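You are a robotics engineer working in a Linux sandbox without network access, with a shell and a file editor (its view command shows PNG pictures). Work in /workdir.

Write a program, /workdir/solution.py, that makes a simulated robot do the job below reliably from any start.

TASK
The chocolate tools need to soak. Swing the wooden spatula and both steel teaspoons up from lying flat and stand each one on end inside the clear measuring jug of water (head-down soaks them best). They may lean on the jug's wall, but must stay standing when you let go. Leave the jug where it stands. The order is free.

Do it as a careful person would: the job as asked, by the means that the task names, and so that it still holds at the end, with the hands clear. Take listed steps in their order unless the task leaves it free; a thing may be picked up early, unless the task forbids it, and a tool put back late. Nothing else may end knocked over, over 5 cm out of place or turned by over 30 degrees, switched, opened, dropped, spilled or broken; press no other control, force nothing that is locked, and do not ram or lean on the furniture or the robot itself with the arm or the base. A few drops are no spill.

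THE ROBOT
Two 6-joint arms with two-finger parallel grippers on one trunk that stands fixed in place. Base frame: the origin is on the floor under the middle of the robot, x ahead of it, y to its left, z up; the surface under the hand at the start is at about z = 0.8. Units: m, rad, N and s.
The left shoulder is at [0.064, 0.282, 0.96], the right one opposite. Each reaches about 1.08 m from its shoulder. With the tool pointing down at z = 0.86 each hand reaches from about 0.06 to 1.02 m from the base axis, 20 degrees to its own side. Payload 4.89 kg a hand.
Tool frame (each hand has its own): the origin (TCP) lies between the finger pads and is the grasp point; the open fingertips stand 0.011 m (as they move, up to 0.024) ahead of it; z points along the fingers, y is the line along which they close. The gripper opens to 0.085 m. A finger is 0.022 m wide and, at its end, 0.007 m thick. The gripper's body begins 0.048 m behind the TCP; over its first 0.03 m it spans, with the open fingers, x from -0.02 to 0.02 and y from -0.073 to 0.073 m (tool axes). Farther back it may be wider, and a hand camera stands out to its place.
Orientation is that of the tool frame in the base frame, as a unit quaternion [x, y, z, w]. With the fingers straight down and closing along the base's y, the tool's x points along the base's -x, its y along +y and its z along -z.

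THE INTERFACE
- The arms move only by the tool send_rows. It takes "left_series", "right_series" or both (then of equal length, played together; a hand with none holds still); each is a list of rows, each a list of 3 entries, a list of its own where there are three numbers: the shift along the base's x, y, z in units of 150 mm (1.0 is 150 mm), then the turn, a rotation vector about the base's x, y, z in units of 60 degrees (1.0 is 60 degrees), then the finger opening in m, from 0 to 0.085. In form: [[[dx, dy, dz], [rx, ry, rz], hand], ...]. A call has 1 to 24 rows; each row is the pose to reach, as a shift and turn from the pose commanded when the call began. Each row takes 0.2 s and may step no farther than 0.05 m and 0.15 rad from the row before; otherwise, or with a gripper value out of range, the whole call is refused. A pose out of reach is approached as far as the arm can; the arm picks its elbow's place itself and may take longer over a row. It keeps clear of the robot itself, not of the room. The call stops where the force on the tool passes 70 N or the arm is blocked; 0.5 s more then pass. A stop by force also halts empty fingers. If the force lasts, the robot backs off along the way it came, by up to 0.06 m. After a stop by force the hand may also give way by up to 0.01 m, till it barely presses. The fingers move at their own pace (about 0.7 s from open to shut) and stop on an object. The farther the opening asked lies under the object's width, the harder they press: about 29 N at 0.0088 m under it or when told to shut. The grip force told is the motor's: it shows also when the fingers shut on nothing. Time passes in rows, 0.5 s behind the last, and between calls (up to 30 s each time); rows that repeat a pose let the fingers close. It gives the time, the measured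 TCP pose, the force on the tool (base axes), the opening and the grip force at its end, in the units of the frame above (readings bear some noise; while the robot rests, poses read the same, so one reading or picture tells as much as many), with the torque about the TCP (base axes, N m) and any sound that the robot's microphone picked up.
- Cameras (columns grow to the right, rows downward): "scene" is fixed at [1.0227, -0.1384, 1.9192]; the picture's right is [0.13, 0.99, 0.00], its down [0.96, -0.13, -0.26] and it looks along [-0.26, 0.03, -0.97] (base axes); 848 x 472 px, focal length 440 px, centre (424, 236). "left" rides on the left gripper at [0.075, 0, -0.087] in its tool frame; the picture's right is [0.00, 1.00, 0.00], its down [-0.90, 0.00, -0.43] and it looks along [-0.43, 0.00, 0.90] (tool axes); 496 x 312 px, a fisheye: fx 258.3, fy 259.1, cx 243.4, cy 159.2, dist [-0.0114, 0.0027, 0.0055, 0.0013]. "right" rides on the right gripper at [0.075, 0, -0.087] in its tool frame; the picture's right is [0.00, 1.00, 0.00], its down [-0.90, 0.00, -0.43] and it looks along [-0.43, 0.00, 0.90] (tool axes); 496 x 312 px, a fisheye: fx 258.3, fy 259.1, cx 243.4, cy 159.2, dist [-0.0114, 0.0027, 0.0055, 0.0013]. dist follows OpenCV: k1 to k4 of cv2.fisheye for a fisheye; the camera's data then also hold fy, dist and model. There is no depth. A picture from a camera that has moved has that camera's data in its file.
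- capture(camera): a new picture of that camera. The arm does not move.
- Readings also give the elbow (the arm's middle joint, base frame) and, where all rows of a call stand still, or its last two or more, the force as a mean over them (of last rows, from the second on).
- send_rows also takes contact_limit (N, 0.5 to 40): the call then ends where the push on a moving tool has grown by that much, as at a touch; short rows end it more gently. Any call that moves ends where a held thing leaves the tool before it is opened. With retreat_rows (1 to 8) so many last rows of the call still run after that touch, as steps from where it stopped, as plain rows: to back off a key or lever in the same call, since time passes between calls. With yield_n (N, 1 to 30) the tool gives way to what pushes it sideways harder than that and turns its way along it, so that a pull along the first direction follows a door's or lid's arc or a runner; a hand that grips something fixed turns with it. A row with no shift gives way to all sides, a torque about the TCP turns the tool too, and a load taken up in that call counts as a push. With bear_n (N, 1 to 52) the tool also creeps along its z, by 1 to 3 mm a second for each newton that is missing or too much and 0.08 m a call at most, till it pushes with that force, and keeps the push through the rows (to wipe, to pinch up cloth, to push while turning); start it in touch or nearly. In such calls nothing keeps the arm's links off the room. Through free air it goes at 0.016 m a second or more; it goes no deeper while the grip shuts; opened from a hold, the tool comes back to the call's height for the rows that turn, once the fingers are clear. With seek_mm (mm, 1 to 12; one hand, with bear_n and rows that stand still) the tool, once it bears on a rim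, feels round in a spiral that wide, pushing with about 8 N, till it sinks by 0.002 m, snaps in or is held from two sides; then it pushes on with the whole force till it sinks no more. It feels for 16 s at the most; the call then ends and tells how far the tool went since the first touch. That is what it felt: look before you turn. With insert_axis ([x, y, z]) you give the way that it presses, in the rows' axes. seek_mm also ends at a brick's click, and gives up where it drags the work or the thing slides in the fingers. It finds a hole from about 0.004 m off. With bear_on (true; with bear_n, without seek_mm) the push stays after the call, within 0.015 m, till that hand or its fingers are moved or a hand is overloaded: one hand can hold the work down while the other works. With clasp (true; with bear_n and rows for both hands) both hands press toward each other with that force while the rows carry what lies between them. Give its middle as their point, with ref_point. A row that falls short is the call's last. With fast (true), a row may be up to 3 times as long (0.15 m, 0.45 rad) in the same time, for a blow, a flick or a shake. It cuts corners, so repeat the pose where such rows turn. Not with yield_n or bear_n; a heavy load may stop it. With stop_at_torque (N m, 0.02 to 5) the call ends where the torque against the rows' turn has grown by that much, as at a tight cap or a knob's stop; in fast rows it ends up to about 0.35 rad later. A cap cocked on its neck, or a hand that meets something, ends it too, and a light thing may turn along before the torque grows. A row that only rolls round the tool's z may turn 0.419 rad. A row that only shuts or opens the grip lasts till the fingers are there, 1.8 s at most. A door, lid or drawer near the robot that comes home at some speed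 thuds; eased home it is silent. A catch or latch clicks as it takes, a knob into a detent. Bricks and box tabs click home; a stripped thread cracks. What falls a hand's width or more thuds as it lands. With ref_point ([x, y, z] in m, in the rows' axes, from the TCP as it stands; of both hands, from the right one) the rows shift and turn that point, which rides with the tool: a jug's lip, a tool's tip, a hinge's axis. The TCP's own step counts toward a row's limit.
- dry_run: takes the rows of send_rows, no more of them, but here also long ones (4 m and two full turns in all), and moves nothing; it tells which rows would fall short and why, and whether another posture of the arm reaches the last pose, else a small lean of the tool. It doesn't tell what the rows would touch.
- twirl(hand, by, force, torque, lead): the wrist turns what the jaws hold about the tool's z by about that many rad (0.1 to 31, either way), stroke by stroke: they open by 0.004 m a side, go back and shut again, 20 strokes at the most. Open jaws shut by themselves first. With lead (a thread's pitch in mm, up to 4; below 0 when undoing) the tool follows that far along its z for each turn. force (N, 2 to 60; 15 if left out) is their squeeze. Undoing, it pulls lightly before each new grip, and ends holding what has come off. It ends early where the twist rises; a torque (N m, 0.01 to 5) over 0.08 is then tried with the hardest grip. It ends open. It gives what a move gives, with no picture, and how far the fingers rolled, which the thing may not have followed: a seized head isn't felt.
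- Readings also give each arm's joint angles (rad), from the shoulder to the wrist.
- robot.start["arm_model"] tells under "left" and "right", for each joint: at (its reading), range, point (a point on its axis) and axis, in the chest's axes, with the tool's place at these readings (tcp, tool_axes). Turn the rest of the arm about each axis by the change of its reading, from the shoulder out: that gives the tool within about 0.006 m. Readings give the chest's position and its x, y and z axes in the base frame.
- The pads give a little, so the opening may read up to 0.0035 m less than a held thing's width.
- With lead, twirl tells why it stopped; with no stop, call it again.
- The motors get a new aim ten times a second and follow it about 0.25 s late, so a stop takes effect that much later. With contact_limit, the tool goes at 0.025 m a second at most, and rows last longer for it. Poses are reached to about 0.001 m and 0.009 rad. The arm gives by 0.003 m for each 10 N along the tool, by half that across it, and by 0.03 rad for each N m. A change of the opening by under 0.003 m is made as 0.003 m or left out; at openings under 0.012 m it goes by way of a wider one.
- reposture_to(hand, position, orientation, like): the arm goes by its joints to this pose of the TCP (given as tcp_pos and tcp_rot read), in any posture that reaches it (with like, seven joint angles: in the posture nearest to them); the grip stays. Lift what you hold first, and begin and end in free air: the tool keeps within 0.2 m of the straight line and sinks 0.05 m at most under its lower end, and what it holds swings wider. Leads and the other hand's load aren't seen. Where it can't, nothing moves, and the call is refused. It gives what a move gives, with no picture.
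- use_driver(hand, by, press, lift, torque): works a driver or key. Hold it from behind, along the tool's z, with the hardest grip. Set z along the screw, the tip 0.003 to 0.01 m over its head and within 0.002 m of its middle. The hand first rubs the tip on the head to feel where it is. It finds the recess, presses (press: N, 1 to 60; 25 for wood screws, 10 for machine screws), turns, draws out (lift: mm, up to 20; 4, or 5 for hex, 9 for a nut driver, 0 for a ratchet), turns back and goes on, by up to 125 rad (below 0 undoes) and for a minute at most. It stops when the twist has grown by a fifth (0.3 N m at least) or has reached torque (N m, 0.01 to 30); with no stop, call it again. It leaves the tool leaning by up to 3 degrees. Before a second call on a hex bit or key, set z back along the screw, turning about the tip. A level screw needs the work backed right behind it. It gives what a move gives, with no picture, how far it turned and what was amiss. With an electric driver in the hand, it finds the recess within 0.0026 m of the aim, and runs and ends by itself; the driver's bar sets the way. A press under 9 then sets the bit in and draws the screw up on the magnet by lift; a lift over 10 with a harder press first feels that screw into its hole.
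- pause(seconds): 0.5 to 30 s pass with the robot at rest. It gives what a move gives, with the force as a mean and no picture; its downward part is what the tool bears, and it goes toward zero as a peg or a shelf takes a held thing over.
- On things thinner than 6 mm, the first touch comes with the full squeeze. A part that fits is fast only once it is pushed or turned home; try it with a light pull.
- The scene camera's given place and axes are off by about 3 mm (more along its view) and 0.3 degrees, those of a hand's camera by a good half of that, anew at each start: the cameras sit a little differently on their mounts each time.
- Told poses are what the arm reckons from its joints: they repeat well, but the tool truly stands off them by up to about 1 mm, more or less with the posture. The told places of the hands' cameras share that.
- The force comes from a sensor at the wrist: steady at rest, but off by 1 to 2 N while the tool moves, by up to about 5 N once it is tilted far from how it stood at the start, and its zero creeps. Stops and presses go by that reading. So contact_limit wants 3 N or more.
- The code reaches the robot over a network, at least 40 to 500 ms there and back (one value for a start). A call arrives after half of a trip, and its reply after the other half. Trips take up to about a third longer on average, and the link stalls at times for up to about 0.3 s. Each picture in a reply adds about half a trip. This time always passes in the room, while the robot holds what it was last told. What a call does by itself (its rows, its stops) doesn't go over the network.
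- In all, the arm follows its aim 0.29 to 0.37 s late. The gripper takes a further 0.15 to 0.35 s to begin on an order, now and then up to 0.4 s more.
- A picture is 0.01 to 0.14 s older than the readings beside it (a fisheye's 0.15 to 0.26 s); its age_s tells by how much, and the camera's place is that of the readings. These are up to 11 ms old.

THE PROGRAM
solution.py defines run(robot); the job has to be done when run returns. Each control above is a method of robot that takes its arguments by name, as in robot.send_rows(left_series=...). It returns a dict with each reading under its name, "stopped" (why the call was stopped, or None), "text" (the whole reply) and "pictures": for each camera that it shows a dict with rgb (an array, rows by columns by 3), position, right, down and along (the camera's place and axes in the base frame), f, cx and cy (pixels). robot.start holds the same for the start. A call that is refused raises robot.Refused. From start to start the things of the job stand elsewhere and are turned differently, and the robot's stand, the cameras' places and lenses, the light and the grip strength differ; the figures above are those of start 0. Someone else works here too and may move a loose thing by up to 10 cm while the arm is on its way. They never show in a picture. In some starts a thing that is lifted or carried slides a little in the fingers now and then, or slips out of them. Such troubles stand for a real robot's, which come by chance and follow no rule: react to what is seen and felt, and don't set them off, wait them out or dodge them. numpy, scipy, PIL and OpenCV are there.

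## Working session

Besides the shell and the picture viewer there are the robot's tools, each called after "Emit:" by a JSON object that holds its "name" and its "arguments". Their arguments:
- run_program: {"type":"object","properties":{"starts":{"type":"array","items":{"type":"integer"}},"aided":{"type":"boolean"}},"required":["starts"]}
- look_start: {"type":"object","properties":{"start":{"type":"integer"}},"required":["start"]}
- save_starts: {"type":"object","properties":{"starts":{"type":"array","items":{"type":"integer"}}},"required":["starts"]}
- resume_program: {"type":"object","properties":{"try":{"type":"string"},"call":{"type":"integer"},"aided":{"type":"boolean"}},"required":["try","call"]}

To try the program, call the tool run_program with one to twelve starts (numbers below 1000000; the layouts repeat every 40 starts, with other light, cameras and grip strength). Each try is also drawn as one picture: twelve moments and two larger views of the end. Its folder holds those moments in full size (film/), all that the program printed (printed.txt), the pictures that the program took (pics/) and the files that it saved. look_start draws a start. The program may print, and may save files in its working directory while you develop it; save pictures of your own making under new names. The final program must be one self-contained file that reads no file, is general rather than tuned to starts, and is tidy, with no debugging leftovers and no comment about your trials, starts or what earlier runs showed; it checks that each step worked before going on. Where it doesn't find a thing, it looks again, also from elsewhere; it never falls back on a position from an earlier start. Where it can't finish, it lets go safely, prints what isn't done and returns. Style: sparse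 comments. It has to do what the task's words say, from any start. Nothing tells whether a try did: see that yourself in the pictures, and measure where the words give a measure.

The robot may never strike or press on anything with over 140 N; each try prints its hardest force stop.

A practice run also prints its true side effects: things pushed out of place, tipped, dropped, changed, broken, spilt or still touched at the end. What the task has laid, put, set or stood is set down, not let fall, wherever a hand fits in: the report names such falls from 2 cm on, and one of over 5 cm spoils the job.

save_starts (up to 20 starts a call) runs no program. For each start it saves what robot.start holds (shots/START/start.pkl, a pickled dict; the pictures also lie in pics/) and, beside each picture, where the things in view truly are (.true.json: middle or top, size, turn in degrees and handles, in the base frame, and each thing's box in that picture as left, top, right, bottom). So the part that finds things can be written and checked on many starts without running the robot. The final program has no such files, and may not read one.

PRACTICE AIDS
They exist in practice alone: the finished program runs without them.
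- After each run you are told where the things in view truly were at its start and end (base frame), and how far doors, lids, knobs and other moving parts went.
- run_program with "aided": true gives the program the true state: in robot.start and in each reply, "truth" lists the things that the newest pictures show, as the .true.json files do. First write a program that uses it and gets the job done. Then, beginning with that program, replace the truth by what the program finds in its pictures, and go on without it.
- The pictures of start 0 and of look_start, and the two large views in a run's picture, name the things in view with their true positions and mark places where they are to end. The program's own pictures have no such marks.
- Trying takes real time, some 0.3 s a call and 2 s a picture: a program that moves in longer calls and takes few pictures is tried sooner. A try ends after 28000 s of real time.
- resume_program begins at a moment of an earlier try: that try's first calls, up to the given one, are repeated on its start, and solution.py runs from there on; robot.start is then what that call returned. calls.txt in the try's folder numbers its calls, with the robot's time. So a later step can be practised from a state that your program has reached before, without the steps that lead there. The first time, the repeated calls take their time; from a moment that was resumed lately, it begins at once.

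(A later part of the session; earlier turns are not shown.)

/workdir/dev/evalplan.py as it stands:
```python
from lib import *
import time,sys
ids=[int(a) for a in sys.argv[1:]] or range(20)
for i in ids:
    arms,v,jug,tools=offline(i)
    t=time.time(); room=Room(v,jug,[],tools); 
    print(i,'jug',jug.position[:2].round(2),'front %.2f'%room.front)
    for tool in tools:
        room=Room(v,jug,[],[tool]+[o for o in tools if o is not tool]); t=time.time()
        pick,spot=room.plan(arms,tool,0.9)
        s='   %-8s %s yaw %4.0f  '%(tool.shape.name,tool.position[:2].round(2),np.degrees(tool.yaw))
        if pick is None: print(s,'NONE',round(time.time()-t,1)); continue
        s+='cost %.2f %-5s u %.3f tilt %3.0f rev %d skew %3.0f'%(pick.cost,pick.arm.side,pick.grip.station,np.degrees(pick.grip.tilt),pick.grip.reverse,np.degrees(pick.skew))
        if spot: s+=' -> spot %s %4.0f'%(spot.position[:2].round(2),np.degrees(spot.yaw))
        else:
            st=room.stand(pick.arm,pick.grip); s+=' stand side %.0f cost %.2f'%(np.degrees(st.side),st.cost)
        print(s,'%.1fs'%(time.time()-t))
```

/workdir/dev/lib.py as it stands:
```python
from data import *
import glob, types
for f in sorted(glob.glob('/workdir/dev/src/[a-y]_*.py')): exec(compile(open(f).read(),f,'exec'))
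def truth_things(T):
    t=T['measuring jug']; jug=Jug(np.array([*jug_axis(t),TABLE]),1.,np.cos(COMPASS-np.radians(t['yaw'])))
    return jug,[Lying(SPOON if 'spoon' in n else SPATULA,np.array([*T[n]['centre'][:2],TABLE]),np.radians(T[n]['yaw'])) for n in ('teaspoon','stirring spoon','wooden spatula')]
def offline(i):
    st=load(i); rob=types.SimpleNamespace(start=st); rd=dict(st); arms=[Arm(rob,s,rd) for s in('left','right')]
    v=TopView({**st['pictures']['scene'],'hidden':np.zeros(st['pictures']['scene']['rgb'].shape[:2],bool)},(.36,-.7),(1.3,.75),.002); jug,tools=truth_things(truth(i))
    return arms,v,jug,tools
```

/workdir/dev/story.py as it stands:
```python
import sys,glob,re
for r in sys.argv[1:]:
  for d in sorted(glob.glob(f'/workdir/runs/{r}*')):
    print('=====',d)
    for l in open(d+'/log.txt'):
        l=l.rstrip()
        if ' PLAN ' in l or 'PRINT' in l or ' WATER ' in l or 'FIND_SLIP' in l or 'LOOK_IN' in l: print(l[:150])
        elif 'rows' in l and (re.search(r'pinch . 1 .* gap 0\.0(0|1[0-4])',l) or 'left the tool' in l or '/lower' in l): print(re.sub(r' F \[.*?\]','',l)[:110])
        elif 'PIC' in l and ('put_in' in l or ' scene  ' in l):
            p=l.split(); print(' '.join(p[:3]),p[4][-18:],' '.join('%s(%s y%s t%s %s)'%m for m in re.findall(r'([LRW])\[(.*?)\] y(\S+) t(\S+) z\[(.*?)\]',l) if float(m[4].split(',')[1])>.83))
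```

```bash
cd /workdir/dev; export OMP_NUM_THREADS=1 OPENBLAS_NUM_THREADS=1; (python evalplan.py $(seq 0 9) > p1.txt &  python evalplan.py $(seq 10 19) > p2.txt; wait); cat p1.txt p2.txt
```

```text
0 jug [ 0.72 -0.14] front 0.58
   teaspoon [ 1.08 -0.22] yaw    5  cost 0.38 right u 0.003 tilt -40 rev 1 skew  10 -> spot [ 0.73 -0.32]   20 1.3s
   teaspoon [1.   0.15] yaw -149  cost 0.56 left  u -0.012 tilt -32 rev 0 skew -20 -> spot [0.73 0.28]  240 1.3s
   spatula  [0.74 0.14] yaw -144  cost 0.47 left  u -0.035 tilt  50 rev 0 skew  20 stand side 330 cost -0.01 0.0s
1 jug [0.79 0.03] front 0.63
   teaspoon [ 0.94 -0.15] yaw  146  cost 0.29 right u -0.012 tilt -15 rev 0 skew  10 -> spot [ 0.78 -0.2 ]  120 1.4s
   teaspoon [1.08 0.18] yaw -124  cost 2.20 left  u -0.030 tilt  48 rev 1 skew -50 -> spot [0.78 0.44]  260 1.1s
   spatula  [0.75 0.3 ] yaw  -23  cost 0.00 left  u -0.035 tilt  50 rev 0 skew   0 stand side 340 cost -0.01 0.0s
2 jug [ 0.68 -0.08] front 0.59
   teaspoon [ 1.02 -0.16] yaw  -73  cost 1.19 right u 0.003 tilt -40 rev 0 skew -40 -> spot [ 0.74 -0.36]  240 1.5s
   teaspoon [0.97 0.15] yaw  -63  cost 0.20 left  u -0.003 tilt -25 rev 1 skew   0 -> spot [0.74 0.12]   20 1.6s
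   spatula  [0.75 0.21] yaw   27  cost 0.00 left  u -0.035 tilt  50 rev 0 skew   0 stand side 330 cost -0.01 0.0s
3 jug [ 0.74 -0.29] front 0.58
   teaspoon [ 1.05 -0.16] yaw  -33  cost 2.45 right u -0.042 tilt -25 rev 1 skew  30 -> spot [ 0.73 -0.08]    0 1.6s
   teaspoon [0.85 0.32] yaw  -54  cost 0.04 left  u -0.003 tilt   0 rev 1 skew   0 -> spot [0.73 0.2 ]    0 1.4s
   spatula  [0.62 0.42] yaw  -86  cost 0.11 left  u -0.035 tilt  50 rev 0 skew   0 stand side 140 cost -0.01 0.1s
4 jug [ 0.7  -0.14] front 0.53
   teaspoon [ 0.99 -0.21] yaw   32  cost 0.02 right u -0.033 tilt  56 rev 0 skew   0 stand side 10 cost 0.05 0.0s
   teaspoon [0.84 0.16] yaw  -39  cost 0.00 left  u -0.033 tilt  56 rev 0 skew   0 stand side 330 cost 0.05 0.0s
   spatula  [0.67 0.15] yaw  -75  cost 0.00 left  u -0.035 tilt  50 rev 0 skew   0 stand side 330 cost -0.01 0.0s
5 jug [ 0.81 -0.27] front 0.63
   teaspoon [ 0.96 -0.14] yaw  165  cost 1.67 right u 0.003 tilt -15 rev 0 skew  10 -> spot [ 0.78 -0.08]   40 1.8s
   teaspoon [0.98 0.18] yaw -165  cost 0.17 left  u 0.003 tilt -25 rev 0 skew   0 -> spot [0.78 0.12]   60 1.7s
   spatula  [0.68 0.25] yaw   93  cost 0.08 right u -0.035 tilt  50 rev 0 skew   0 stand side 0 cost -0.01 0.1s
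6 jug [ 0.63 -0.18] front 0.54
   teaspoon [ 1.03 -0.15] yaw   13  cost 0.25 right u -0.003 tilt -32 rev 1 skew   0 -> spot [ 0.69 -0.32]   20 2.3s
   teaspoon [0.99 0.16] yaw  -40  cost 0.20 left  u -0.003 tilt -25 rev 1 skew   0 -> spot [0.69 0.2 ]  320 2.3s
   spatula  [0.57 0.1 ] yaw  -90  cost 0.00 left  u -0.035 tilt  50 rev 0 skew   0 stand side 320 cost -0.01 0.0s
7 jug [ 0.73 -0.12] front 0.53
   teaspoon [ 0.9  -0.22] yaw  -12  cost 0.04 right u -0.003 tilt   0 rev 0 skew   0 -> spot [ 0.68 -0.28]  340 2.9s
   teaspoon [0.93 0.12] yaw   15  cost 2.13 left  u -0.033 tilt  51 rev 0 skew   0 stand side 330 cost 0.13 3.5s
   spatula  [0.68 0.17] yaw  -54  cost 0.15 left  u -0.035 tilt  50 rev 0 skew   0 stand side 330 cost -0.01 0.1s
8 jug [ 0.7  -0.14] front 0.63
   teaspoon [ 1.06 -0.24] yaw  170  cost 0.43 right u 0.003 tilt -32 rev 0 skew  20 -> spot [ 0.75 -0.32]   40 1.8s
   teaspoon [1.06 0.12] yaw   32  cost 0.86 left  u 0.003 tilt  48 rev 0 skew -20 -> spot [0.78 0.36]   40 1.6s
   spatula  [0.81 0.17] yaw -109  cost 0.00 left  u -0.035 tilt  50 rev 0 skew   0 stand side 330 cost -0.01 0.0s
9 jug [ 0.78 -0.1 ] front 0.58
   teaspoon [ 0.96 -0.22] yaw -131  cost 0.22 right u 0.003 tilt -15 rev 0 skew -10 -> spot [ 0.73 -0.24]  320 2.2s
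   teaspoon [1.03 0.12] yaw  173  cost 0.27 left  u 0.003 tilt -40 rev 0 skew   0 -> spot [0.73 0.44]  120 2.0s
   spatula  [0.73 0.24] yaw  -69  cost 0.00 left  u -0.035 tilt  50 rev 0 skew   0 stand side 150 cost -0.01 0.0s
10 jug [ 0.82 -0.13] front 0.64
   teaspoon [ 1.04 -0.11] yaw  -58  cost 3.51 right u -0.042 tilt  48 rev 1 skew -50 -> spot [ 0.79 -0.36]  300 1.2s
   teaspoon [1.02 0.25] yaw  -19  cost 0.00 left  u -0.033 tilt  51 rev 0 skew   0 stand side 330 cost 0.28 0.0s
   spatula  [0.76 0.15] yaw   22  cost 0.00 left  u -0.035 tilt  50 rev 0 skew   0 stand side 150 cost -0.01 0.0s
11 jug [ 0.74 -0.12] front 0.59
   teaspoon [ 0.96 -0.2 ] yaw  162  cost 0.10 right u 0.003 tilt -15 rev 0 skew   0 -> spot [ 0.74 -0.36]  120 1.6s
   teaspoon [0.96 0.09] yaw  -40  cost 0.00 left  u -0.033 tilt  56 rev 0 skew   0 stand side 330 cost 0.05 0.0s
   spatula  [0.73 0.19] yaw   51  cost 0.00 left  u -0.035 tilt  50 rev 0 skew   0 stand side 330 cost -0.01 0.0s
12 jug [ 0.66 -0.06] front 0.53
   teaspoon [ 1.   -0.12] yaw  -51  cost 1.24 right u -0.003 tilt -32 rev 1 skew  30 -> spot [ 0.68 -0.24]  340 2.0s
   teaspoon [1.06 0.21] yaw    3  cost 0.31 left  u -0.012 tilt -32 rev 1 skew   0 -> spot [0.68 0.12]    0 1.5s
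   spatula  [0.66 0.28] yaw  -25  cost 0.00 left  u -0.035 tilt  50 rev 0 skew   0 stand side 330 cost -0.01 0.0s
13 jug [ 0.64 -0.19] front 0.58
   teaspoon [ 1.11 -0.27] yaw -162  cost 0.40 right u 0.003 tilt  48 rev 1 skew   0 -> spot [ 0.73 -0.48]  240 1.5s
   teaspoon [0.87 0.12] yaw  -51  cost 0.00 left  u -0.033 tilt  56 rev 0 skew   0 stand side 320 cost 0.05 0.0s
   spatula  [0.71 0.17] yaw  -74  cost 0.00 left  u -0.035 tilt  50 rev 0 skew   0 stand side 320 cost -0.01 0.0s
14 jug [ 0.69 -0.22] front 0.54
   teaspoon [ 0.86 -0.19] yaw   31  cost 0.16 right u -0.012 tilt   0 rev 0 skew  10 -> spot [0.69 0.  ]   40 2.6s
   teaspoon [0.9  0.08] yaw -151  cost 0.19 left  u -0.012 tilt -15 rev 0 skew   0 -> spot [0.69 0.08]  220 2.1s
   spatula  [0.65 0.33] yaw -144  cost 0.17 left  u -0.035 tilt  40 rev 0 skew   0 stand side 320 cost -0.01 0.0s
15 jug [ 0.66 -0.17] front 0.53
   teaspoon [ 1.   -0.16] yaw -176  cost 0.17 right u 0.003 tilt -25 rev 0 skew   0 -> spot [ 0.68 -0.4 ]  220 1.7s
   teaspoon [0.82 0.16] yaw -111  cost 0.04 left  u -0.003 tilt   0 rev 0 skew   0 -> spot [0.68 0.2 ]  260 1.9s
   spatula  [0.59 0.14] yaw  111  cost 0.17 left  u -0.035 tilt  40 rev 0 skew   0 stand side 320 cost -0.01 0.1s
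16 jug [ 0.72 -0.16] front 0.57
   teaspoon [ 0.92 -0.26] yaw   30  cost 0.01 right u -0.033 tilt  56 rev 0 skew   0 stand side 10 cost 0.05 0.0s
   teaspoon [1.08 0.1 ] yaw -173  cost 1.37 left  u 0.003 tilt  48 rev 1 skew -30 -> spot [0.72 0.32]  120 1.8s
   spatula  [0.73 0.1 ] yaw  127  cost 0.54 right u -0.035 tilt  40 rev 0 skew -10 stand side 10 cost -0.01 0.1s
17 jug [ 0.73 -0.3 ] front 0.58
   teaspoon [ 0.96 -0.19] yaw  -95  cost 0.24 right u 0.003 tilt -25 rev 0 skew -10 -> spot [ 0.73 -0.08]  340 1.7s
   teaspoon [1.03 0.2 ] yaw    3  cost 0.25 left  u -0.003 tilt -32 rev 1 skew   0 -> spot [0.73 0.16]    0 1.7s
   spatula  [0.74 0.29] yaw -171  cost 0.40 left  u -0.035 tilt  30 rev 0 skew  10 stand side 140 cost -0.01 0.1s
18 jug [ 0.65 -0.13] front 0.53
   teaspoon [ 0.95 -0.1 ] yaw   21  cost 0.25 right u -0.012 tilt -15 rev 1 skew   0 -> spot [ 0.68 -0.32]   20 2.3s
   teaspoon [0.9  0.18] yaw   14  cost 0.34 left  u -0.003 tilt   0 rev 0 skew   0 -> spot [0.61 0.28]   80 3.3s
   spatula  [0.67 0.16] yaw -107  cost 0.00 left  u -0.035 tilt  50 rev 0 skew   0 stand side 330 cost -0.01 0.0s
19 jug [ 0.74 -0.08] front 0.58
   teaspoon [ 1.05 -0.11] yaw  176  cost 3.04 right u 0.003 tilt -40 rev 0 skew  30 -> spot [ 0.73 -0.4 ]  240 2.1s
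   teaspoon [0.88 0.17] yaw  175  cost 0.04 left  u -0.003 tilt   0 rev 0 skew   0 -> spot [0.73 0.16]  260 1.5s
   spatula  [0.73 0.35] yaw    1  cost 0.07 left  u -0.035 tilt  50 rev 0 skew -10 stand side 330 cost -0.01 0.0s
```

Emit:
{"name": "run_program", "arguments": {"starts": [1,2,4,6,9,10,11,12,13,14,16,19], "aided": true}}

```text
start 1: the program ran to its end; ended at 273 s after 133 calls; force stops 0; side effects: none; picture: runs/012_start1/film.png
truly, at the start (base frame, m): stirring spoon middle [1.082, 0.175, 0.807], turned -124.0 degrees; measuring jug middle [0.775, 0.019, 0.872], turned -139.0 degrees; teaspoon middle [0.942, -0.148, 0.807], turned 146.0 degrees; wooden spatula middle [0.746, 0.299, 0.806], turned -23.0 degrees
truly, at the end (base frame, m): stirring spoon middle [0.821, 0.018, 0.872], turned 141.0 degrees; measuring jug middle [0.775, 0.019, 0.872], turned -139.0 degrees; teaspoon middle [0.788, 0.064, 0.872], turned -82.0 degrees; wooden spatula middle [0.745, 0.003, 0.942], turned 36.0 degrees
273 The spatula and both teaspoons stand in the jug.

start 2: the program ran to its end; ended at 515 s after 220 calls; force stops 0; side effects: none; picture: runs/012_start2/film.png
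truly, at the start (base frame, m): stirring spoon middle [0.971, 0.15, 0.807], turned -63.0 degrees; measuring jug middle [0.692, -0.068, 0.872], turned 45.0 degrees; teaspoon middle [1.016, -0.16, 0.807], turned -73.0 degrees; wooden spatula middle [0.749, 0.212, 0.806], turned 27.0 degrees
truly, at the end (base frame, m): stirring spoon middle [0.656, -0.057, 0.872], turned -25.0 degrees; measuring jug middle [0.692, -0.068, 0.872], turned 45.0 degrees; teaspoon middle [0.714, -0.064, 0.872], turned -159.0 degrees; wooden spatula middle [0.673, -0.129, 0.95], turned 82.0 degrees
truly, parts that move: ink pad lid turns from 0 (shut) to 178 (open) degrees: 178 at the start, 178 to 178 on the way, 178 at the end
107 Trying again: the teaspoon has rolled in the fingers
253 Trying again: the left hand did not arrive (stopped in row 3 (left hand): the held thing left the tool; the commanded pose is now the measured one)
315 Trying again: the teaspoon has rolled in the fingers
371 Trying again: the right hand did not arrive (stopped in row 3 (right hand): the held thing left the tool; the commanded pose is now the measured one)
514 The spatula and both teaspoons stand in the jug.

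start 4: the program ran to its end; ended at 211 s after 90 calls; force stops 0; side effects: none; picture: runs/012_start4/film.png
truly, at the start (base frame, m): stirring spoon middle [0.835, 0.155, 0.807], turned -39.0 degrees; measuring jug middle [0.689, -0.153, 0.872], turned -140.0 degrees; teaspoon middle [0.994, -0.214, 0.807], turned 32.0 degrees; wooden spatula middle [0.667, 0.146, 0.806], turned -75.0 degrees
truly, at the end (base frame, m): stirring spoon middle [0.693, -0.179, 0.872], turned 82.0 degrees; measuring jug middle [0.689, -0.153, 0.872], turned -140.0 degrees; teaspoon middle [0.736, -0.137, 0.872], turned -159.0 degrees; wooden spatula middle [0.66, -0.113, 0.949], turned -38.0 degrees
211 The spatula and both teaspoons stand in the jug.

start 6: the program ran to its end; ended at 573 s after 222 calls; force stops 0; side effects: none; picture: runs/012_start6/film.png
truly, at the start (base frame, m): stirring spoon middle [0.991, 0.155, 0.807], turned -40.0 degrees; measuring jug middle [0.623, -0.173, 0.872], turned 141.0 degrees; teaspoon middle [1.029, -0.149, 0.807], turned 13.0 degrees; wooden spatula middle [0.569, 0.102, 0.806], turned -90.0 degrees
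truly, at the end (base frame, m): stirring spoon middle [0.621, -0.214, 0.87], turned 69.0 degrees; measuring jug middle [0.623, -0.173, 0.872], turned 141.0 degrees; teaspoon middle [0.665, -0.175, 0.87], turned -170.0 degrees; wooden spatula middle [0.602, -0.143, 0.949], turned -48.0 degrees
truly, parts that move: ink pad lid turns from 0 (shut) to 178 (open) degrees: 178 at the start, 178 to 178 on the way, 178 at the end
83 Trying again: the right hand did not arrive (stopped in row 3 (right hand): the held thing left the tool; the commanded pose is now the measured one)
168 Trying again: the left hand did not arrive (stopped in row 16 (left hand): the held thing left the tool; the commanded pose is now the measured one)
205 Trying again: the left hand did not arrive (stopped in row 3 (left hand): the held thing left the tool; the commanded pose is now the measured one)
377 Trying again: the teaspoon has rolled in the fingers
387 Backing off: the left hand did not arrive (stopped in row 24 (left hand): the held thing left the tool; the commanded pose is now the measured one)
500 Trying again: the left hand did not arrive (stopped in row 3 (left hand): the held thing left the tool; the commanded pose is now the measured one)
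572 The spatula and both teaspoons stand in the jug.

start 9: the program ran to its end; ended at 342 s after 165 calls; force stops 0; side effects: none; picture: runs/012_start9/film.png
truly, at the start (base frame, m): stirring spoon middle [1.031, 0.115, 0.807], turned 173.0 degrees; measuring jug middle [0.79, -0.107, 0.872], turned -49.0 degrees; teaspoon middle [0.963, -0.218, 0.807], turned -131.0 degrees; wooden spatula middle [0.727, 0.245, 0.806], turned -69.0 degrees
truly, at the end (base frame, m): stirring spoon middle [0.756, -0.063, 0.871], turned -40.0 degrees; measuring jug middle [0.79, -0.107, 0.872], turned -49.0 degrees; teaspoon middle [0.814, -0.093, 0.872], turned -168.0 degrees; wooden spatula middle [0.779, -0.147, 0.951], turned 89.0 degrees
31 Trying again: missed the teaspoon
251 Trying again: the left hand did not arrive (stopped in row 3 (left hand): the held thing left the tool; the commanded pose is now the measured one)
280 Trying again: the left hand did not arrive (stopped in row 5 (left hand): the held thing left the tool; the commanded pose is now the measured one)
342 The spatula and both teaspoons stand in the jug.

start 10: the program ran to its end; ended at 1150 s after 514 calls; force stops 0; side effects: none; picture: runs/012_start10/film.png
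truly, at the start (base frame, m): stirring spoon middle [1.024, 0.247, 0.807], turned -19.0 degrees; measuring jug middle [0.826, -0.117, 0.872], turned 79.0 degrees; teaspoon middle [1.042, -0.11, 0.807], turned -58.0 degrees; wooden spatula middle [0.759, 0.153, 0.806], turned 22.0 degrees
truly, at the end (base frame, m): stirring spoon middle [0.81, -0.098, 0.872], turned -68.0 degrees; measuring jug middle [0.826, -0.117, 0.872], turned 79.0 degrees; teaspoon middle [0.858, -0.128, 0.872], turned -160.0 degrees; wooden spatula middle [0.797, -0.18, 0.95], turned 62.0 degrees
38 Trying again: the jug is not where it seemed
91 Trying again: the jug is not where it seemed
148 Trying again: missed the teaspoon
184 Trying again: the jug is not where it seemed
236 Trying again: the jug is not where it seemed
287 Trying again: the jug is not where it seemed
338 Trying again: the jug is not where it seemed
387 Trying again: the jug is not where it seemed
437 Trying again: the left hand did not arrive (stopped in row 3 (left hand): the held thing left the tool; the commanded pose is now the measured one)
471 Trying again: the left hand did not arrive (stopped in row 3 (left hand): the held thing left the tool; the commanded pose is now the measured one)
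567 Trying again: the teaspoon has rolled in the fingers
627 Trying again: the teaspoon has rolled in the fingers
698 Trying again: the teaspoon has rolled in the fingers
810 Trying again: the left hand did not arrive (stopped in row 3 (left hand): the held thing left the tool; the commanded pose is now the measured one)
843 Trying again: the left hand did not arrive (stopped in row 1 (left hand): the held thing left the tool; the commanded pose is now the measured one)
924 Trying again: the teaspoon has rolled in the fingers
978 Trying again: the left hand did not arrive (stopped in row 3 (left hand): the held thing left the tool; the commanded pose is now the measured one)
1150 The spatula and both teaspoons stand in the jug.

start 11: the program ran to its end; ended at 216 s after 105 calls; force stops 0; side effects: none; picture: runs/012_start11/film.png
truly, at the start (base frame, m): stirring spoon middle [0.957, 0.087, 0.807], turned -40.0 degrees; measuring jug middle [0.734, -0.133, 0.872], turned -112.0 degrees; teaspoon middle [0.957, -0.196, 0.807], turned 162.0 degrees; wooden spatula middle [0.732, 0.19, 0.806], turned 51.0 degrees
truly, at the end (base frame, m): stirring spoon middle [0.733, -0.154, 0.872], turned 67.0 degrees; measuring jug middle [0.734, -0.133, 0.872], turned -112.0 degrees; teaspoon middle [0.774, -0.115, 0.872], turned -170.0 degrees; wooden spatula middle [0.701, -0.086, 0.947], turned -35.0 degrees
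truly, parts that move: ink pad lid turns from 0 (shut) to 178 (open) degrees: 178 at the start, 178 to 178 on the way, 178 at the end
216 The spatula and both teaspoons stand in the jug.

start 12: the program ran to its end; ended at 343 s after 138 calls; force stops 0; side effects: none; picture: runs/012_start12/film.png
truly, at the start (base frame, m): stirring spoon middle [1.056, 0.214, 0.807], turned 3.0 degrees; measuring jug middle [0.669, -0.052, 0.872], turned 25.0 degrees; teaspoon middle [1.001, -0.117, 0.807], turned -51.0 degrees; wooden spatula middle [0.664, 0.284, 0.806], turned -25.0 degrees
truly, at the end (base frame, m): stirring spoon middle [0.629, -0.034, 0.872], turned -40.0 degrees; measuring jug middle [0.669, -0.052, 0.872], turned 25.0 degrees; teaspoon middle [0.689, -0.046, 0.872], turned -152.0 degrees; wooden spatula middle [0.648, -0.108, 0.95], turned 82.0 degrees
38 Trying again: missed the teaspoon
342 The spatula and both teaspoons stand in the jug.

start 13: the program ran to its end; ended at 223 s after 107 calls; force stops 0; side effects: none; picture: runs/012_start13/film.png
truly, at the start (base frame, m): stirring spoon middle [0.868, 0.117, 0.807], turned -51.0 degrees; measuring jug middle [0.653, -0.205, 0.872], turned -50.0 degrees; teaspoon middle [1.109, -0.274, 0.807], turned -162.0 degrees; wooden spatula middle [0.711, 0.174, 0.806], turned -74.0 degrees
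truly, at the end (base frame, m): stirring spoon middle [0.629, -0.227, 0.872], turned 59.0 degrees; measuring jug middle [0.653, -0.205, 0.872], turned -50.0 degrees; teaspoon middle [0.68, -0.188, 0.872], turned -173.0 degrees; wooden spatula middle [0.606, -0.149, 0.939], turned -49.0 degrees
truly, parts that move: ink pad lid turns from 0 (shut) to 178 (open) degrees: 178 at the start, 178 to 178 on the way, 178 at the end
223 The spatula and both teaspoons stand in the jug.

start 14: the program ran to its end; ended at 467 s after 196 calls; force stops 0; side effects: none; picture: runs/012_start14/film.png
truly, at the start (base frame, m): stirring spoon middle [0.902, 0.08, 0.807], turned -151.0 degrees; measuring jug middle [0.671, -0.223, 0.872], turned 177.0 degrees; teaspoon middle [0.858, -0.19, 0.807], turned 31.0 degrees; wooden spatula middle [0.647, 0.333, 0.806], turned -144.0 degrees
truly, at the end (base frame, m): stirring spoon middle [0.717, -0.241, 0.871], turned 157.0 degrees; measuring jug middle [0.671, -0.223, 0.872], turned 177.0 degrees; teaspoon middle [0.692, -0.187, 0.872], turned -86.0 degrees; wooden spatula middle [0.64, -0.242, 0.942], turned 28.0 degrees
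143 Trying again: the right hand did not arrive (stopped in row 3 (right hand): the held thing left the tool; the commanded pose is now the measured one)
184 Trying again: the right hand did not arrive (stopped in row 3 (right hand): the held thing left the tool; the commanded pose is now the measured one)
228 Trying again: the left hand did not arrive (stopped in row 5 (left hand): the held thing left the tool; the commanded pose is now the measured one)
275 Trying again: the teaspoon has rolled in the fingers
326 Trying again: the right hand did not arrive (stopped in row 3 (right hand): the held thing left the tool; the commanded pose is now the measured one)
466 The spatula and both teaspoons stand in the jug.

start 16: the program ran to its end; ended at 441 s after 178 calls; force stops 0; side effects: none; picture: runs/012_start16/film.png
truly, at the start (base frame, m): stirring spoon middle [1.084, 0.099, 0.807], turned -173.0 degrees; measuring jug middle [0.732, -0.158, 0.872], turned 1.0 degrees; teaspoon middle [0.923, -0.26, 0.807], turned 30.0 degrees; wooden spatula middle [0.729, 0.096, 0.806], turned 127.0 degrees
truly, at the end (base frame, m): stirring spoon middle [0.702, -0.191, 0.872], turned 68.0 degrees; measuring jug middle [0.732, -0.158, 0.872], turned 1.0 degrees; teaspoon middle [0.752, -0.154, 0.872], turned -174.0 degrees; wooden spatula middle [0.686, -0.118, 0.95], turned -50.0 degrees
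50 Trying again: the left hand did not arrive (stopped in row 3 (left hand): the held thing left the tool; the commanded pose is now the measured one)
208 Trying again: the teaspoon has rolled in the fingers
258 Trying again: the left hand did not arrive (stopped in row 3 (left hand): the held thing left the tool; the commanded pose is now the measured one)
362 Trying again: the right hand did not arrive (stopped in row 3 (right hand): the held thing left the tool; the commanded pose is now the measured one)
440 The spatula and both teaspoons stand in the jug.

start 19: the program ran to its end; ended at 443 s after 213 calls; force stops 0; side effects: none; picture: runs/012_start19/film.png
truly, at the start (base frame, m): stirring spoon middle [0.883, 0.166, 0.807], turned 175.0 degrees; measuring jug middle [0.731, -0.095, 0.872], turned -124.0 degrees; teaspoon middle [1.052, -0.113, 0.807], turned 176.0 degrees; wooden spatula middle [0.731, 0.353, 0.806], turned 1.0 degrees
truly, at the end (base frame, m): stirring spoon middle [0.77, -0.1, 0.872], turned 146.0 degrees; measuring jug middle [0.731, -0.095, 0.872], turned -124.0 degrees; teaspoon middle [0.74, -0.051, 0.87], turned -90.0 degrees; wooden spatula middle [0.694, -0.107, 0.951], turned 31.0 degrees
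truly, parts that move: ink pad lid turns from 0 (shut) to 178 (open) degrees: 178 at the start, 178 to 178 on the way, 178 at the end
40 Trying again: the right hand did not arrive (stopped in row 4 (right hand): the held thing left the tool; the commanded pose is now the measured one)
75 Trying again: the left hand did not arrive (stopped in row 7 (left hand): the held thing left the tool; the commanded pose is now the measured one)
192 Trying again: the teaspoon has rolled in the fingers
192 Backing off: the right hand did not arrive (stopped in row 1 (right hand): the held thing left the tool; the commanded pose is now the measured one)
222 Trying again: the right hand did not arrive (stopped in row 3 (right hand): the held thing left the tool; the commanded pose is now the measured one)
252 Trying again: the right hand did not arrive (stopped in row 3 (right hand): the held thing left the tool; the commanded pose is now the measured one)
284 Trying again: the right hand did not arrive (stopped in row 6 (right hand): the held thing left the tool; the commanded pose is now the measured one)
373 Trying again: the right hand did not arrive (stopped in row 3 (right hand): the held thing left the tool; the commanded pose is now the measured one)
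442 The spatula and both teaspoons stand in the jug.
```

```bash
cd /workdir; python dev/story.py 012_start10 012_start6 | cut -c1-200
```

```text
===== /workdir/runs/012_start10
   8.8 PLAN [pick(left u-0.033 tilt51 rev0 skew0 c0.00), None] 0.2s
  35.5   rows pick_up/pinch l 1 [0.9815, 0.2618, 0.8229] gap 0.008
  38.0 PRINT Trying again: the jug is not where it seemed
  61.0 PLAN [pick(left u-0.033 tilt51 rev0 skew0 c0.00), None] 0.0s
  88.1   rows pick_up/pinch l 1 [0.9792, 0.2617, 0.8228] gap 0.008
  90.7 PRINT Trying again: the jug is not where it seemed
 113.9 PLAN [pick(right u-0.054 tilt56 rev1 skew-50 c4.64), teaspoon(0.757 -0.360 y300 s1.00)] 1.4s
 148.0 PRINT Trying again: missed the teaspoon
 158.6 PLAN [pick(left u-0.033 tilt51 rev0 skew0 c0.00), None] 0.0s
 181.3   rows pick_up/pinch l 1 [0.9791, 0.262, 0.823] gap 0.008
 183.8 PRINT Trying again: the jug is not where it seemed
 206.8 PLAN [pick(left u-0.033 tilt51 rev0 skew0 c0.00), None] 0.0s
 232.9   rows pick_up/pinch l 1 [0.9752, 0.2619, 0.823] gap 0.008
 235.5 PRINT Trying again: the jug is not where it seemed
 258.4 PLAN [pick(left u-0.033 tilt51 rev0 skew0 c0.00), None] 0.0s
 284.4   rows pick_up/pinch l 1 [0.972, 0.2627, 0.8229] gap 0.008
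 287.0 PRINT Trying again: the jug is not where it seemed
 309.2 PLAN [pick(left u-0.033 tilt51 rev0 skew0 c0.00), None] 0.0s
 335.0   rows pick_up/pinch l 1 [0.9689, 0.2631, 0.8229] gap 0.008
 337.6 PRINT Trying again: the jug is not where it seemed
 359.3 PLAN [pick(left u-0.033 tilt51 rev0 skew0 c0.00), None] 0.0s
 384.1   rows pick_up/pinch l 1 [0.969, 0.2619, 0.8231] gap 0.008
 386.6 PRINT Trying again: the jug is not where it seemed
 408.4 PLAN [pick(left u-0.033 tilt51 rev0 skew0 c0.02), None] 0.0s
 435.9   rows pick_up/pinch l 1 [0.9683, 0.2617, 0.823] gap 0.008
 437.1   rows pick_up/pinch l 3 [0.9681, 0.2619, 0.853] gap 0.0 stopped in row 3 (left hand): the held thing l
 437.1 PRINT Trying again: the left hand did not arrive (stopped in row 3 (left hand): the held thing left the tool; the commanded pose is now the mea
 446.3 PLAN [pick(left u-0.033 tilt51 rev0 skew0 c0.03), None] 0.0s
 468.4   rows pick_up/pinch l 1 [0.9663, 0.2622, 0.8229] gap 0.008
 470.8   rows pick_up/pinch l 3 [0.9649, 0.2619, 0.9245] gap 0.0 stopped in row 3 (left hand): the held thing 
 470.8 PRINT Trying again: the left hand did not arrive (stopped in row 3 (left hand): the held thing left the tool; the commanded pose is now the mea
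 478.5 PLAN [pick(right u0.003 tilt48 rev1 skew-30 c0.75), teaspoon(0.757 -0.360 y300 s1.00)] 1.5s
 507.0   rows pick_up/pinch r 1 [1.0141, -0.1373, 0.8246] gap 0.003
 521.5 PLAN [pick(right u-0.033 tilt56 rev0 skew0 c0.00), None] 0.0s
 530.2 PLAN [pick(right u-0.033 tilt56 rev0 skew0 c0.00), None] 0.0s
 544.2   rows pick_up/pinch r 1 [0.7327, -0.322, 0.823] gap 0.008
553.0 PIC 33 put_in/look_at_jug R(0.802, -0.217, 1.052 y-165 t67 0.984, 1.121)
 553.0 FIND_SLIP [0.0, 0.022] 0.0s
 561.5   rows put_in/lower r 8 [0.8423, -0.1312, 0.9408] gap 0.0076
 566.0   rows put_in/lower r 24 [0.8421, -0.1308, 0.9196] gap 0.0027 TOUCH
567.1 PIC 34 put_in/lower R(0.852, -0.133, 0.873 y-127 t101 0.802, 0.944)
 567.1 WATER 0.604 0.0s
 567.1 PRINT Trying again: the teaspoon has rolled in the fingers
 592.3 PLAN [pick(right u-0.033 tilt56 rev0 skew0 c0.00), None] 0.0s
 617.3   rows pick_up/pinch r 1 [0.7327, -0.3205, 0.8227] gap 0.008
627.3 PIC 37 put_in/look_at_jug R(0.805, -0.216, 1.049 y167 t98 0.979, 1.119)
 627.3 PRINT Trying again: the teaspoon has rolled in the fingers
 651.1 PLAN [pick(right u-0.033 tilt56 rev0 skew0 c0.00), None] 0.0s
 675.5   rows pick_up/pinch r 1 [0.7287, -0.3245, 0.8227] gap 0.008
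684.3 PIC 40 put_in/look_at_jug R(0.802, -0.22, 1.051 y-164 t68 0.983, 1.12)
 684.3 FIND_SLIP [0.0, 0.027] 0.0s
 693.0   rows put_in/lower r 8 [0.8418, -0.1319, 0.9401] gap 0.0027
 696.9   rows put_in/lower r 23 [0.8419, -0.1319, 0.9218] gap 0.0027 TOUCH
698.0 PIC 41 put_in/lower R(0.851, -0.133, 0.873 y-126 t100 0.801, 0.944)
 698.0 WATER 0.620 0.0s
 698.0 PRINT Trying again: the teaspoon has rolled in the fingers
 723.1 PLAN [pick(right u-0.033 tilt56 rev0 skew0 c0.00), None] 0.0s
 747.3   rows pick_up/pinch r 1 [0.7306, -0.3233, 0.8228] gap 0.008
756.4 PIC 44 put_in/look_at_jug R(0.802, -0.22, 1.052 y-166 t67 0.984, 1.12)
 756.4 FIND_SLIP [0.0, 0.031] 0.0s
 765.0   rows put_in/lower r 8 [0.8424, -0.1318, 0.9407] gap 0.008
 769.3   rows put_in/lower r 24 [0.8425, -0.1314, 0.9208] gap 0.008 TOUCH
770.3 PIC 45 put_in/lower R(0.851, -0.13, 0.873 y-159 t83 0.802, 0.944)
 770.3 WATER 0.620 0.0s
778.8 PIC 46 let_go/look_at_jug R(0.858, -0.129, 0.872 y-163 t78 0.801, 0.942)
 783.8 PLAN [pick(left u-0.003 tilt-25 rev1 skew0 c0.20), teaspoon(0.792 0.320 y20 s1.00)] 1.3s
 806.7   rows pick_up/pinch l 1 [0.9836, 0.2515, 0.8259] gap 0.0065
 809.5   rows pick_up/pinch l 3 [0.9834, 0.2516, 0.9265] gap 0.0 stopped in row 3 (left hand): the held thing 
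 809.5 PRINT Trying again: the left hand did not arrive (stopped in row 3 (left hand): the held thing left the tool; the commanded pose is now the mea
 816.2 PLAN [pick(left u-0.003 tilt-15 rev1 skew0 c0.14), teaspoon(0.757 0.320 y60 s1.00)] 1.3s
 840.9   rows pick_up/pinch l 1 [0.9437, 0.2673, 0.8255] gap 0.0061
 842.7   rows pick_up/pinch l 3 [0.9436, 0.267, 0.8604] gap 0.0 stopped in row 1 (left hand): the held thing l
 842.7 PRINT Trying again: the left hand did not arrive (stopped in row 1 (left hand): the held thing left the tool; the commanded pose is now the mea
 850.9 PLAN [pick(left u-0.003 tilt-15 rev1 skew0 c0.14), teaspoon(0.757 0.320 y60 s1.00)] 1.2s
 874.9   rows pick_up/pinch l 1 [0.9357, 0.2694, 0.8255] gap 0.0061
 889.9 PLAN [pick(right u-0.033 tilt56 rev0 skew0 c0.00), None] 0.0s
 911.5   rows pick_up/pinch r 1 [0.7342, 0.2774, 0.8225] gap 0.008
924.1 PIC 54 put_in/look_at_jug L(0.759, -0.197, 1.046 y-90 t97 0.977, 1.114) R(0.858, -0.129, 0.872 y-163 t78 0.801, 0.942)
 924.1 PRINT Trying again: the teaspoon has rolled in the fingers
 949.5 PLAN [pick(left u-0.003 tilt0 rev0 skew0 c0.04), teaspoon(0.757 0.400 y60 s1.00)] 1.1s
 975.1   rows pick_up/pinch l 1 [0.7745, 0.3154, 0.8236] gap 0.0065
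 977.6   rows pick_up/pinch l 3 [0.7746, 0.3149, 0.9236] gap 0.0 stopped in row 3 (left hand): the held thing 
 977.6 PRINT Trying again: the left hand did not arrive (stopped in row 3 (left hand): the held thing left the tool; the commanded pose is now the mea
 987.0 PLAN [pick(left u-0.003 tilt0 rev0 skew0 c0.04), teaspoon(0.757 0.400 y60 s1.00)] 1.1s
1012.1   rows pick_up/pinch l 1 [0.7593, 0.3042, 0.8238] gap 0.0068
1025.1 PLAN [pick(right u-0.033 tilt56 rev0 skew0 c0.02), None] 0.0s
1051.5   rows pick_up/pinch r 1 [0.7349, 0.3558, 0.8226] gap 0.0084
1064.2 PIC 60 put_in/look_at_jug L(0.759, -0.192, 1.052 y-69 t66 0.985, 1.119) R(0.858, -0.129, 0.872 y-163 t78 0.801, 0.942)
1064.2 FIND_SLIP [-0.001, 0.02] 0.0s
1072.7   rows put_in/lower r 8 [0.816, -0.1153, 0.9394] gap 0.008
1077.1   rows put_in/lower r 24 [0.816, -0.1152, 0.918] gap 0.008 TOUCH
1078.1 PIC 61 put_in/lower L(0.812, -0.104, 0.873 y-66 t84 0.803, 0.944) R(0.858, -0.128, 0.872 y-160 t78 0.801, 0.943)
1078.1 WATER 0.555 0.0s
1087.0 PIC 62 let_go/look_at_jug L(0.81, -0.098, 0.872 y-68 t79 0.802, 0.942) R(0.858, -0.128, 0.872 y-160 t78 0.801, 0.943)
1093.8 PLAN [pick(right u-0.035 tilt50 rev0 skew-10 c0.07), None] 0.0s
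1118.1   rows pick_up/pinch r 1 [0.7147, 0.135, 0.8246] gap 0.0122
1127.0 PIC 65 put_in/look_at_jug L(0.81, -0.098, 0.872 y-68 t79 0.802, 0.942) R(0.858, -0.128, 0.872 y-160 t78 0.801, 0.943) W(0.737, -0.125, 1.106 y-118 t60 0.973, 1.239)
1127.0 FIND_SLIP [-0.003, 0.0] 0.0s
1136.5   rows put_in/lower r 8 [0.7872, -0.1948, 1.009] gap 0.0118
1139.5   rows put_in/lower r 23 [0.7869, -0.1955, 0.9968] gap 0.0118 TOUCH
1140.5 PIC 66 put_in/lower L(0.81, -0.098, 0.872 y-68 t79 0.802, 0.942) R(0.858, -0.128, 0.872 y-160 t78 0.801, 0.943) W(0.799, -0.175, 0.951 y60 t97 0.803, 1.1)
1140.5 WATER 0.506 0.0s
1146.0 PIC 67 put_in/let_go L(0.81, -0.098, 0.872 y-68 t79 0.802, 0.942) R(0.858, -0.128, 0.872 y-160 t78 0.801, 0.943) W(0.797, -0.18, 0.95 y62 t100 0.802, 1.098)
1150.4 PRINT The spatula and both teaspoons stand in the jug.
1150.4 PIC 68 L[0.81, L(0.81, -0.098, 0.872 y-68 t79 0.802, 0.942) R(0.858, -0.128, 0.872 y-160 t78 0.801, 0.943) W(0.797, -0.18, 0.95 y62 t100 0.802, 1.098)
===== /workdir/runs/012_start6
  10.3 PLAN [pick(right u-0.003 tilt-32 rev1 skew0 c0.25), teaspoon(0.686 -0.320 y20 s1.00)] 6.8s
  37.4   rows pick_up/pinch r 1 [1.022, -0.1489, 0.8272] gap 0.0064
  56.2 PLAN [pick(right u-0.033 tilt56 rev0 skew0 c0.00), None] 0.0s
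  79.2   rows pick_up/pinch r 1 [0.6397, -0.3353, 0.8232] gap 0.0081
  82.6   rows pick_up/pinch r 3 [0.6391, -0.3355, 0.9223] gap 0.0 stopped in row 3 (right hand): the held thin
  82.6 PRINT Trying again: the right hand did not arrive (stopped in row 3 (right hand): the held thing left the tool; the commanded pose is now the m
  91.9 PLAN [pick(left u-0.003 tilt-25 rev1 skew0 c0.20), teaspoon(0.686 0.240 y320 s1.00)] 1.9s
 119.4   rows pick_up/pinch l 1 [0.9882, 0.1574, 0.8266] gap 0.0064
 137.4 PLAN [pick(left u-0.033 tilt56 rev0 skew0 c0.00), None] 0.0s
 160.5   rows pick_up/pinch l 1 [0.6503, 0.2702, 0.8226] gap 0.0081
 168.3   rows put_in/look_at_jug/go l 24 [0.6566, 0.0591, 1.024] gap 0.0 stopped in row 16 (left hand): the he
 168.3 PRINT Trying again: the left hand did not arrive (stopped in row 16 (left hand): the held thing left the tool; the commanded pose is now the me
 176.1 PLAN [pick(left u-0.033 tilt51 rev0 skew0 c0.00), None] 0.0s
 203.6   rows pick_up/pinch l 1 [0.7678, 0.1818, 0.8238] gap 0.0081
 205.4   rows pick_up/pinch l 3 [0.768, 0.1821, 0.8541] gap 0.0 stopped in row 3 (left hand): the held thing l
 205.4 PRINT Trying again: the left hand did not arrive (stopped in row 3 (left hand): the held thing left the tool; the commanded pose is now the mea
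 215.1 PLAN [pick(right u-0.003 tilt0 rev0 skew0 c0.04), teaspoon(0.686 -0.440 y20 s1.00)] 1.3s
 241.0   rows pick_up/pinch r 1 [0.6549, -0.354, 0.8246] gap 0.0068
 257.8 PLAN [pick(right u-0.033 tilt56 rev0 skew0 c0.00), None] 0.0s
 275.6   rows pick_up/pinch r 1 [0.6361, -0.4576, 0.8233] gap 0.0088
288.7 PIC 13 put_in/look_at_jug R(0.609, -0.265, 1.047 y-171 t112 0.98, 1.115)
 288.7 FIND_SLIP [0.002, 0.176] 0.0s
 298.9   rows put_in/lower r 8 [0.6537, -0.177, 0.9454] gap 0.0088
 303.8   rows put_in/lower r 24 [0.6539, -0.1768, 0.9248] gap 0.0088 TOUCH
305.3 PIC 14 put_in/lower R(0.654, -0.177, 0.873 y-170 t103 0.803, 0.942)
 305.3 WATER 0.477 0.0s
316.9 PIC 15 let_go/look_at_jug R(0.666, -0.175, 0.87 y-170 t112 0.802, 0.937)
 322.8 PLAN [pick(left u-0.033 tilt51 rev0 skew0 c0.24), None] 0.0s
 348.2   rows pick_up/pinch l 1 [0.7669, 0.1879, 0.8239] gap 0.0081
360.6 PIC 18 put_in/look_at_jug L(0.571, -0.116, 1.054 y74 t63 0.987, 1.12) R(0.666, -0.175, 0.87 y-170 t112 0.802, 0.937)
 360.6 FIND_SLIP [0.0, 0.026] 0.0s
 370.9   rows put_in/lower l 8 [0.6262, -0.2023, 0.9385] gap 0.0075
 375.7   rows put_in/lower l 24 [0.6258, -0.2019, 0.9184] gap 0.0029 TOUCH
377.2 PIC 19 put_in/lower L(0.619, -0.21, 0.873 y106 t100 0.802, 0.945) R(0.666, -0.175, 0.87 y-170 t112 0.802, 0.937)
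 377.2 WATER 0.531 0.0s
 377.2 PRINT Trying again: the teaspoon has rolled in the fingers
 387.4   rows clear_hands/withdraw/lay_down/go l 24 [0.7583, 0.1637, 0.9494] gap 0.0 stopped in row 24 (left h
 387.4 PRINT Backing off: the left hand did not arrive (stopped in row 24 (left hand): the held thing left the tool; the commanded pose is now the mea
 396.7 PLAN [pick(left u-0.033 tilt51 rev0 skew0 c0.42), None] 0.0s
 423.5   rows pick_up/pinch l 1 [0.8013, 0.1776, 0.8239] gap 0.0088
436.4 PIC 22 put_in/look_at_jug L(0.573, -0.116, 1.049 y70 t117 0.984, 1.115) R(0.666, -0.175, 0.87 y-170 t112 0.802, 0.937)
 436.4 FIND_SLIP [0.002, 0.151] 0.0s
 446.6   rows put_in/lower l 8 [0.6264, -0.2006, 0.9428] gap 0.0085
 451.8   rows put_in/lower l 24 [0.6263, -0.2005, 0.9211] gap 0.0085 TOUCH
453.2 PIC 23 put_in/lower L(0.625, -0.204, 0.873 y70 t102 0.803, 0.943) R(0.666, -0.175, 0.87 y-170 t112 0.802, 0.937)
 453.2 WATER 0.543 0.0s
464.9 PIC 24 let_go/look_at_jug L(0.621, -0.214, 0.871 y69 t111 0.803, 0.939) R(0.666, -0.175, 0.87 y-170 t112 0.802, 0.937)
 473.4 PLAN [pick(left u-0.035 tilt50 rev0 skew0 c0.00), None] 0.0s
 497.0   rows pick_up/pinch l 1 [0.5686, 0.1489, 0.8241] gap 0.012
 500.4   rows pick_up/pinch l 3 [0.5688, 0.1489, 0.9238] gap 0.0 stopped in row 3 (left hand): the held thing 
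 500.4 PRINT Trying again: the left hand did not arrive (stopped in row 3 (left hand): the held thing left the tool; the commanded pose is now the mea
 507.9 PLAN [pick(left u-0.035 tilt50 rev0 skew0 c0.00), None] 0.0s
 530.5   rows pick_up/pinch l 1 [0.5601, 0.1679, 0.824] gap 0.012
541.6 PIC 29 put_in/look_at_jug L(0.621, -0.214, 0.871 y69 t111 0.803, 0.939) R(0.666, -0.175, 0.87 y-170 t112 0.802, 0.937) W(0.67, -0.1, 1.104 y130 t60 0.972, 1.237)
 541.6 FIND_SLIP [-0.002, 0.003] 0.0s
 552.8   rows put_in/lower l 8 [0.5882, -0.1263, 1.0098] gap 0.0116
 556.8   rows put_in/lower l 23 [0.5884, -0.1263, 0.9955] gap 0.0116 TOUCH
558.2 PIC 30 put_in/lower L(0.621, -0.214, 0.87 y69 t111 0.802, 0.938) R(0.665, -0.175, 0.87 y-170 t113 0.803, 0.937) W(0.605, -0.146, 0.95 y-49 t100 0.803, 1.098)
 558.2 WATER 0.459 0.0s
566.5 PIC 31 put_in/let_go L(0.621, -0.214, 0.87 y69 t111 0.802, 0.938) R(0.665, -0.175, 0.87 y-170 t113 0.802, 0.937) W(0.602, -0.143, 0.949 y-48 t103 0.802, 1.096)
 572.0 PRINT The spatula and both teaspoons stand in the jug.
572.0 PIC 32 L[0.621, L(0.621, -0.214, 0.87 y69 t111 0.802, 0.938) R(0.665, -0.175, 0.87 y-170 t113 0.802, 0.937) W(0.602, -0.143, 0.949 y-48 t103 0.802, 1.096)
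```

```bash
cd /workdir; awk '$1<100' runs/012_start10/log.txt | grep -v ' rows ' | cut -c1-260
```

```text
   1.1 PIC 1 scene survey L[1.024, 0.247, 0.807] y-19 t0 z[0.8, 0.814] J[0.826, -0.117, 0.872] y79 t0 z[0.8, 0.945] R[1.042, -0.11, 0.807] y-58 t0 z[0.8, 0.814] W[0.759, 0.153, 0.806] y22 t0 z[0.8, 0.811]
   1.1 FIND_JUG jug(0.834 -0.129 y81 s0.73) 0.5s
   8.8 PIC 2 right survey/find_jug/look_at_jug L[1.024, 0.247, 0.807] y-19 t0 z[0.8, 0.814] J[0.826, -0.117, 0.872] y79 t0 z[0.8, 0.945] R[1.042, -0.11, 0.807] y-58 t0 z[0.8, 0.814] W[0.759, 0.153, 0.806] y22 t0 z[0.8, 0.811]
   8.8 FIND_JUG jug(0.824 -0.133 y261 s0.53) 0.4s
   8.8 FIND_TOOLS [teaspoon(1.033 0.250 y-19 s0.80), teaspoon(1.054 -0.107 y-58 s0.79), teaspoon(1.216 0.562 y-91 s0.48), teaspoon(1.219 0.506 y-90 s0.47)] 10.8s
   8.8 FIND_TOOLS [spatula(0.768 0.154 y22 s0.71), spatula(1.215 0.472 y-85 s0.44), spatula(0.635 -0.325 y-96 s0.34), spatula(0.639 0.503 y93 s0.34)] 9.6s
   8.8 SURVEY teaspoon(1.033 0.250 y-19 s0.80) 38.4s
   8.8 PLAN [pick(left u-0.033 tilt51 rev0 skew0 c0.00), None] 0.2s
  25.2 PIC 3 left pick_up L[1.024, 0.247, 0.807] y-19 t0 z[0.8, 0.814] J[0.826, -0.117, 0.872] y79 t0 z[0.8, 0.945] R[1.042, -0.11, 0.807] y-58 t0 z[0.8, 0.814] W[0.759, 0.153, 0.806] y22 t0 z[0.8, 0.811]
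  25.2 FIND_TOOLS [teaspoon(1.023 0.247 y-19 s0.78), teaspoon(1.222 0.315 y158 s0.40), teaspoon(1.221 0.366 y-138 s0.36), teaspoon(1.123 0.434 y-109 s0.32)] 1.7s
  25.2 SPOT_AGAIN teaspoon(1.023 0.247 y-19 s0.78) 1.7s
  38.0 STAND stand(side330 [ 0.8389 -0.1417  0.9218] z[ 0.47 -0.27 -0.84] c0.28) 0.0s
  38.0 PRINT Trying again: the jug is not where it seemed
  54.4 PIC 4 scene survey L[1.023, 0.247, 0.807] y-19 t3 z[0.799, 0.815] J[0.826, -0.117, 0.872] y79 t0 z[0.8, 0.945] R[1.042, -0.11, 0.807] y-58 t0 z[0.8, 0.814] W[0.759, 0.153, 0.806] y22 t0 z[0.8, 0.811]
  54.4 FIND_JUG jug(0.834 -0.129 y78 s0.73) 0.1s
  61.0 PIC 5 right survey/find_jug/look_at_jug L[1.023, 0.247, 0.807] y-19 t3 z[0.799, 0.815] J[0.826, -0.117, 0.872] y79 t0 z[0.8, 0.945] R[1.042, -0.11, 0.807] y-58 t0 z[0.8, 0.814] W[0.759, 0.153, 0.806] y22 t0 z[0.8, 0.811]
  61.0 FIND_JUG jug(0.824 -0.133 y261 s0.54) 0.1s
  61.0 FIND_TOOLS [teaspoon(1.032 0.250 y-19 s0.81), teaspoon(1.053 -0.107 y-58 s0.80), teaspoon(1.216 0.563 y-91 s0.49), teaspoon(1.219 0.502 y-90 s0.48)] 2.5s
  61.0 FIND_TOOLS [spatula(0.768 0.154 y22 s0.71), spatula(1.214 0.469 y-86 s0.44), spatula(0.634 -0.326 y-96 s0.33), spatula(0.563 -0.146 y-91 s0.28)] 2.6s
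  61.0 SURVEY teaspoon(1.032 0.250 y-19 s0.81) 17.6s
  61.0 PLAN [pick(left u-0.033 tilt51 rev0 skew0 c0.00), None] 0.0s
  77.8 PIC 6 left pick_up L[1.023, 0.247, 0.807] y-19 t3 z[0.799, 0.815] J[0.826, -0.117, 0.872] y79 t0 z[0.8, 0.945] R[1.042, -0.11, 0.807] y-58 t0 z[0.8, 0.814] W[0.759, 0.153, 0.806] y22 t0 z[0.8, 0.811]
  77.8 FIND_TOOLS [teaspoon(1.021 0.247 y-19 s0.78), teaspoon(1.226 0.311 y151 s0.39), teaspoon(1.221 0.364 y-136 s0.36), teaspoon(1.125 0.446 y-106 s0.33)] 1.3s
  77.8 SPOT_AGAIN teaspoon(1.021 0.247 y-19 s0.78) 1.3s
  90.7 STAND stand(side330 [ 0.8385 -0.1411  0.9218] z[ 0.47 -0.27 -0.84] c0.28) 0.0s
  90.7 PRINT Trying again: the jug is not where it seemed
```

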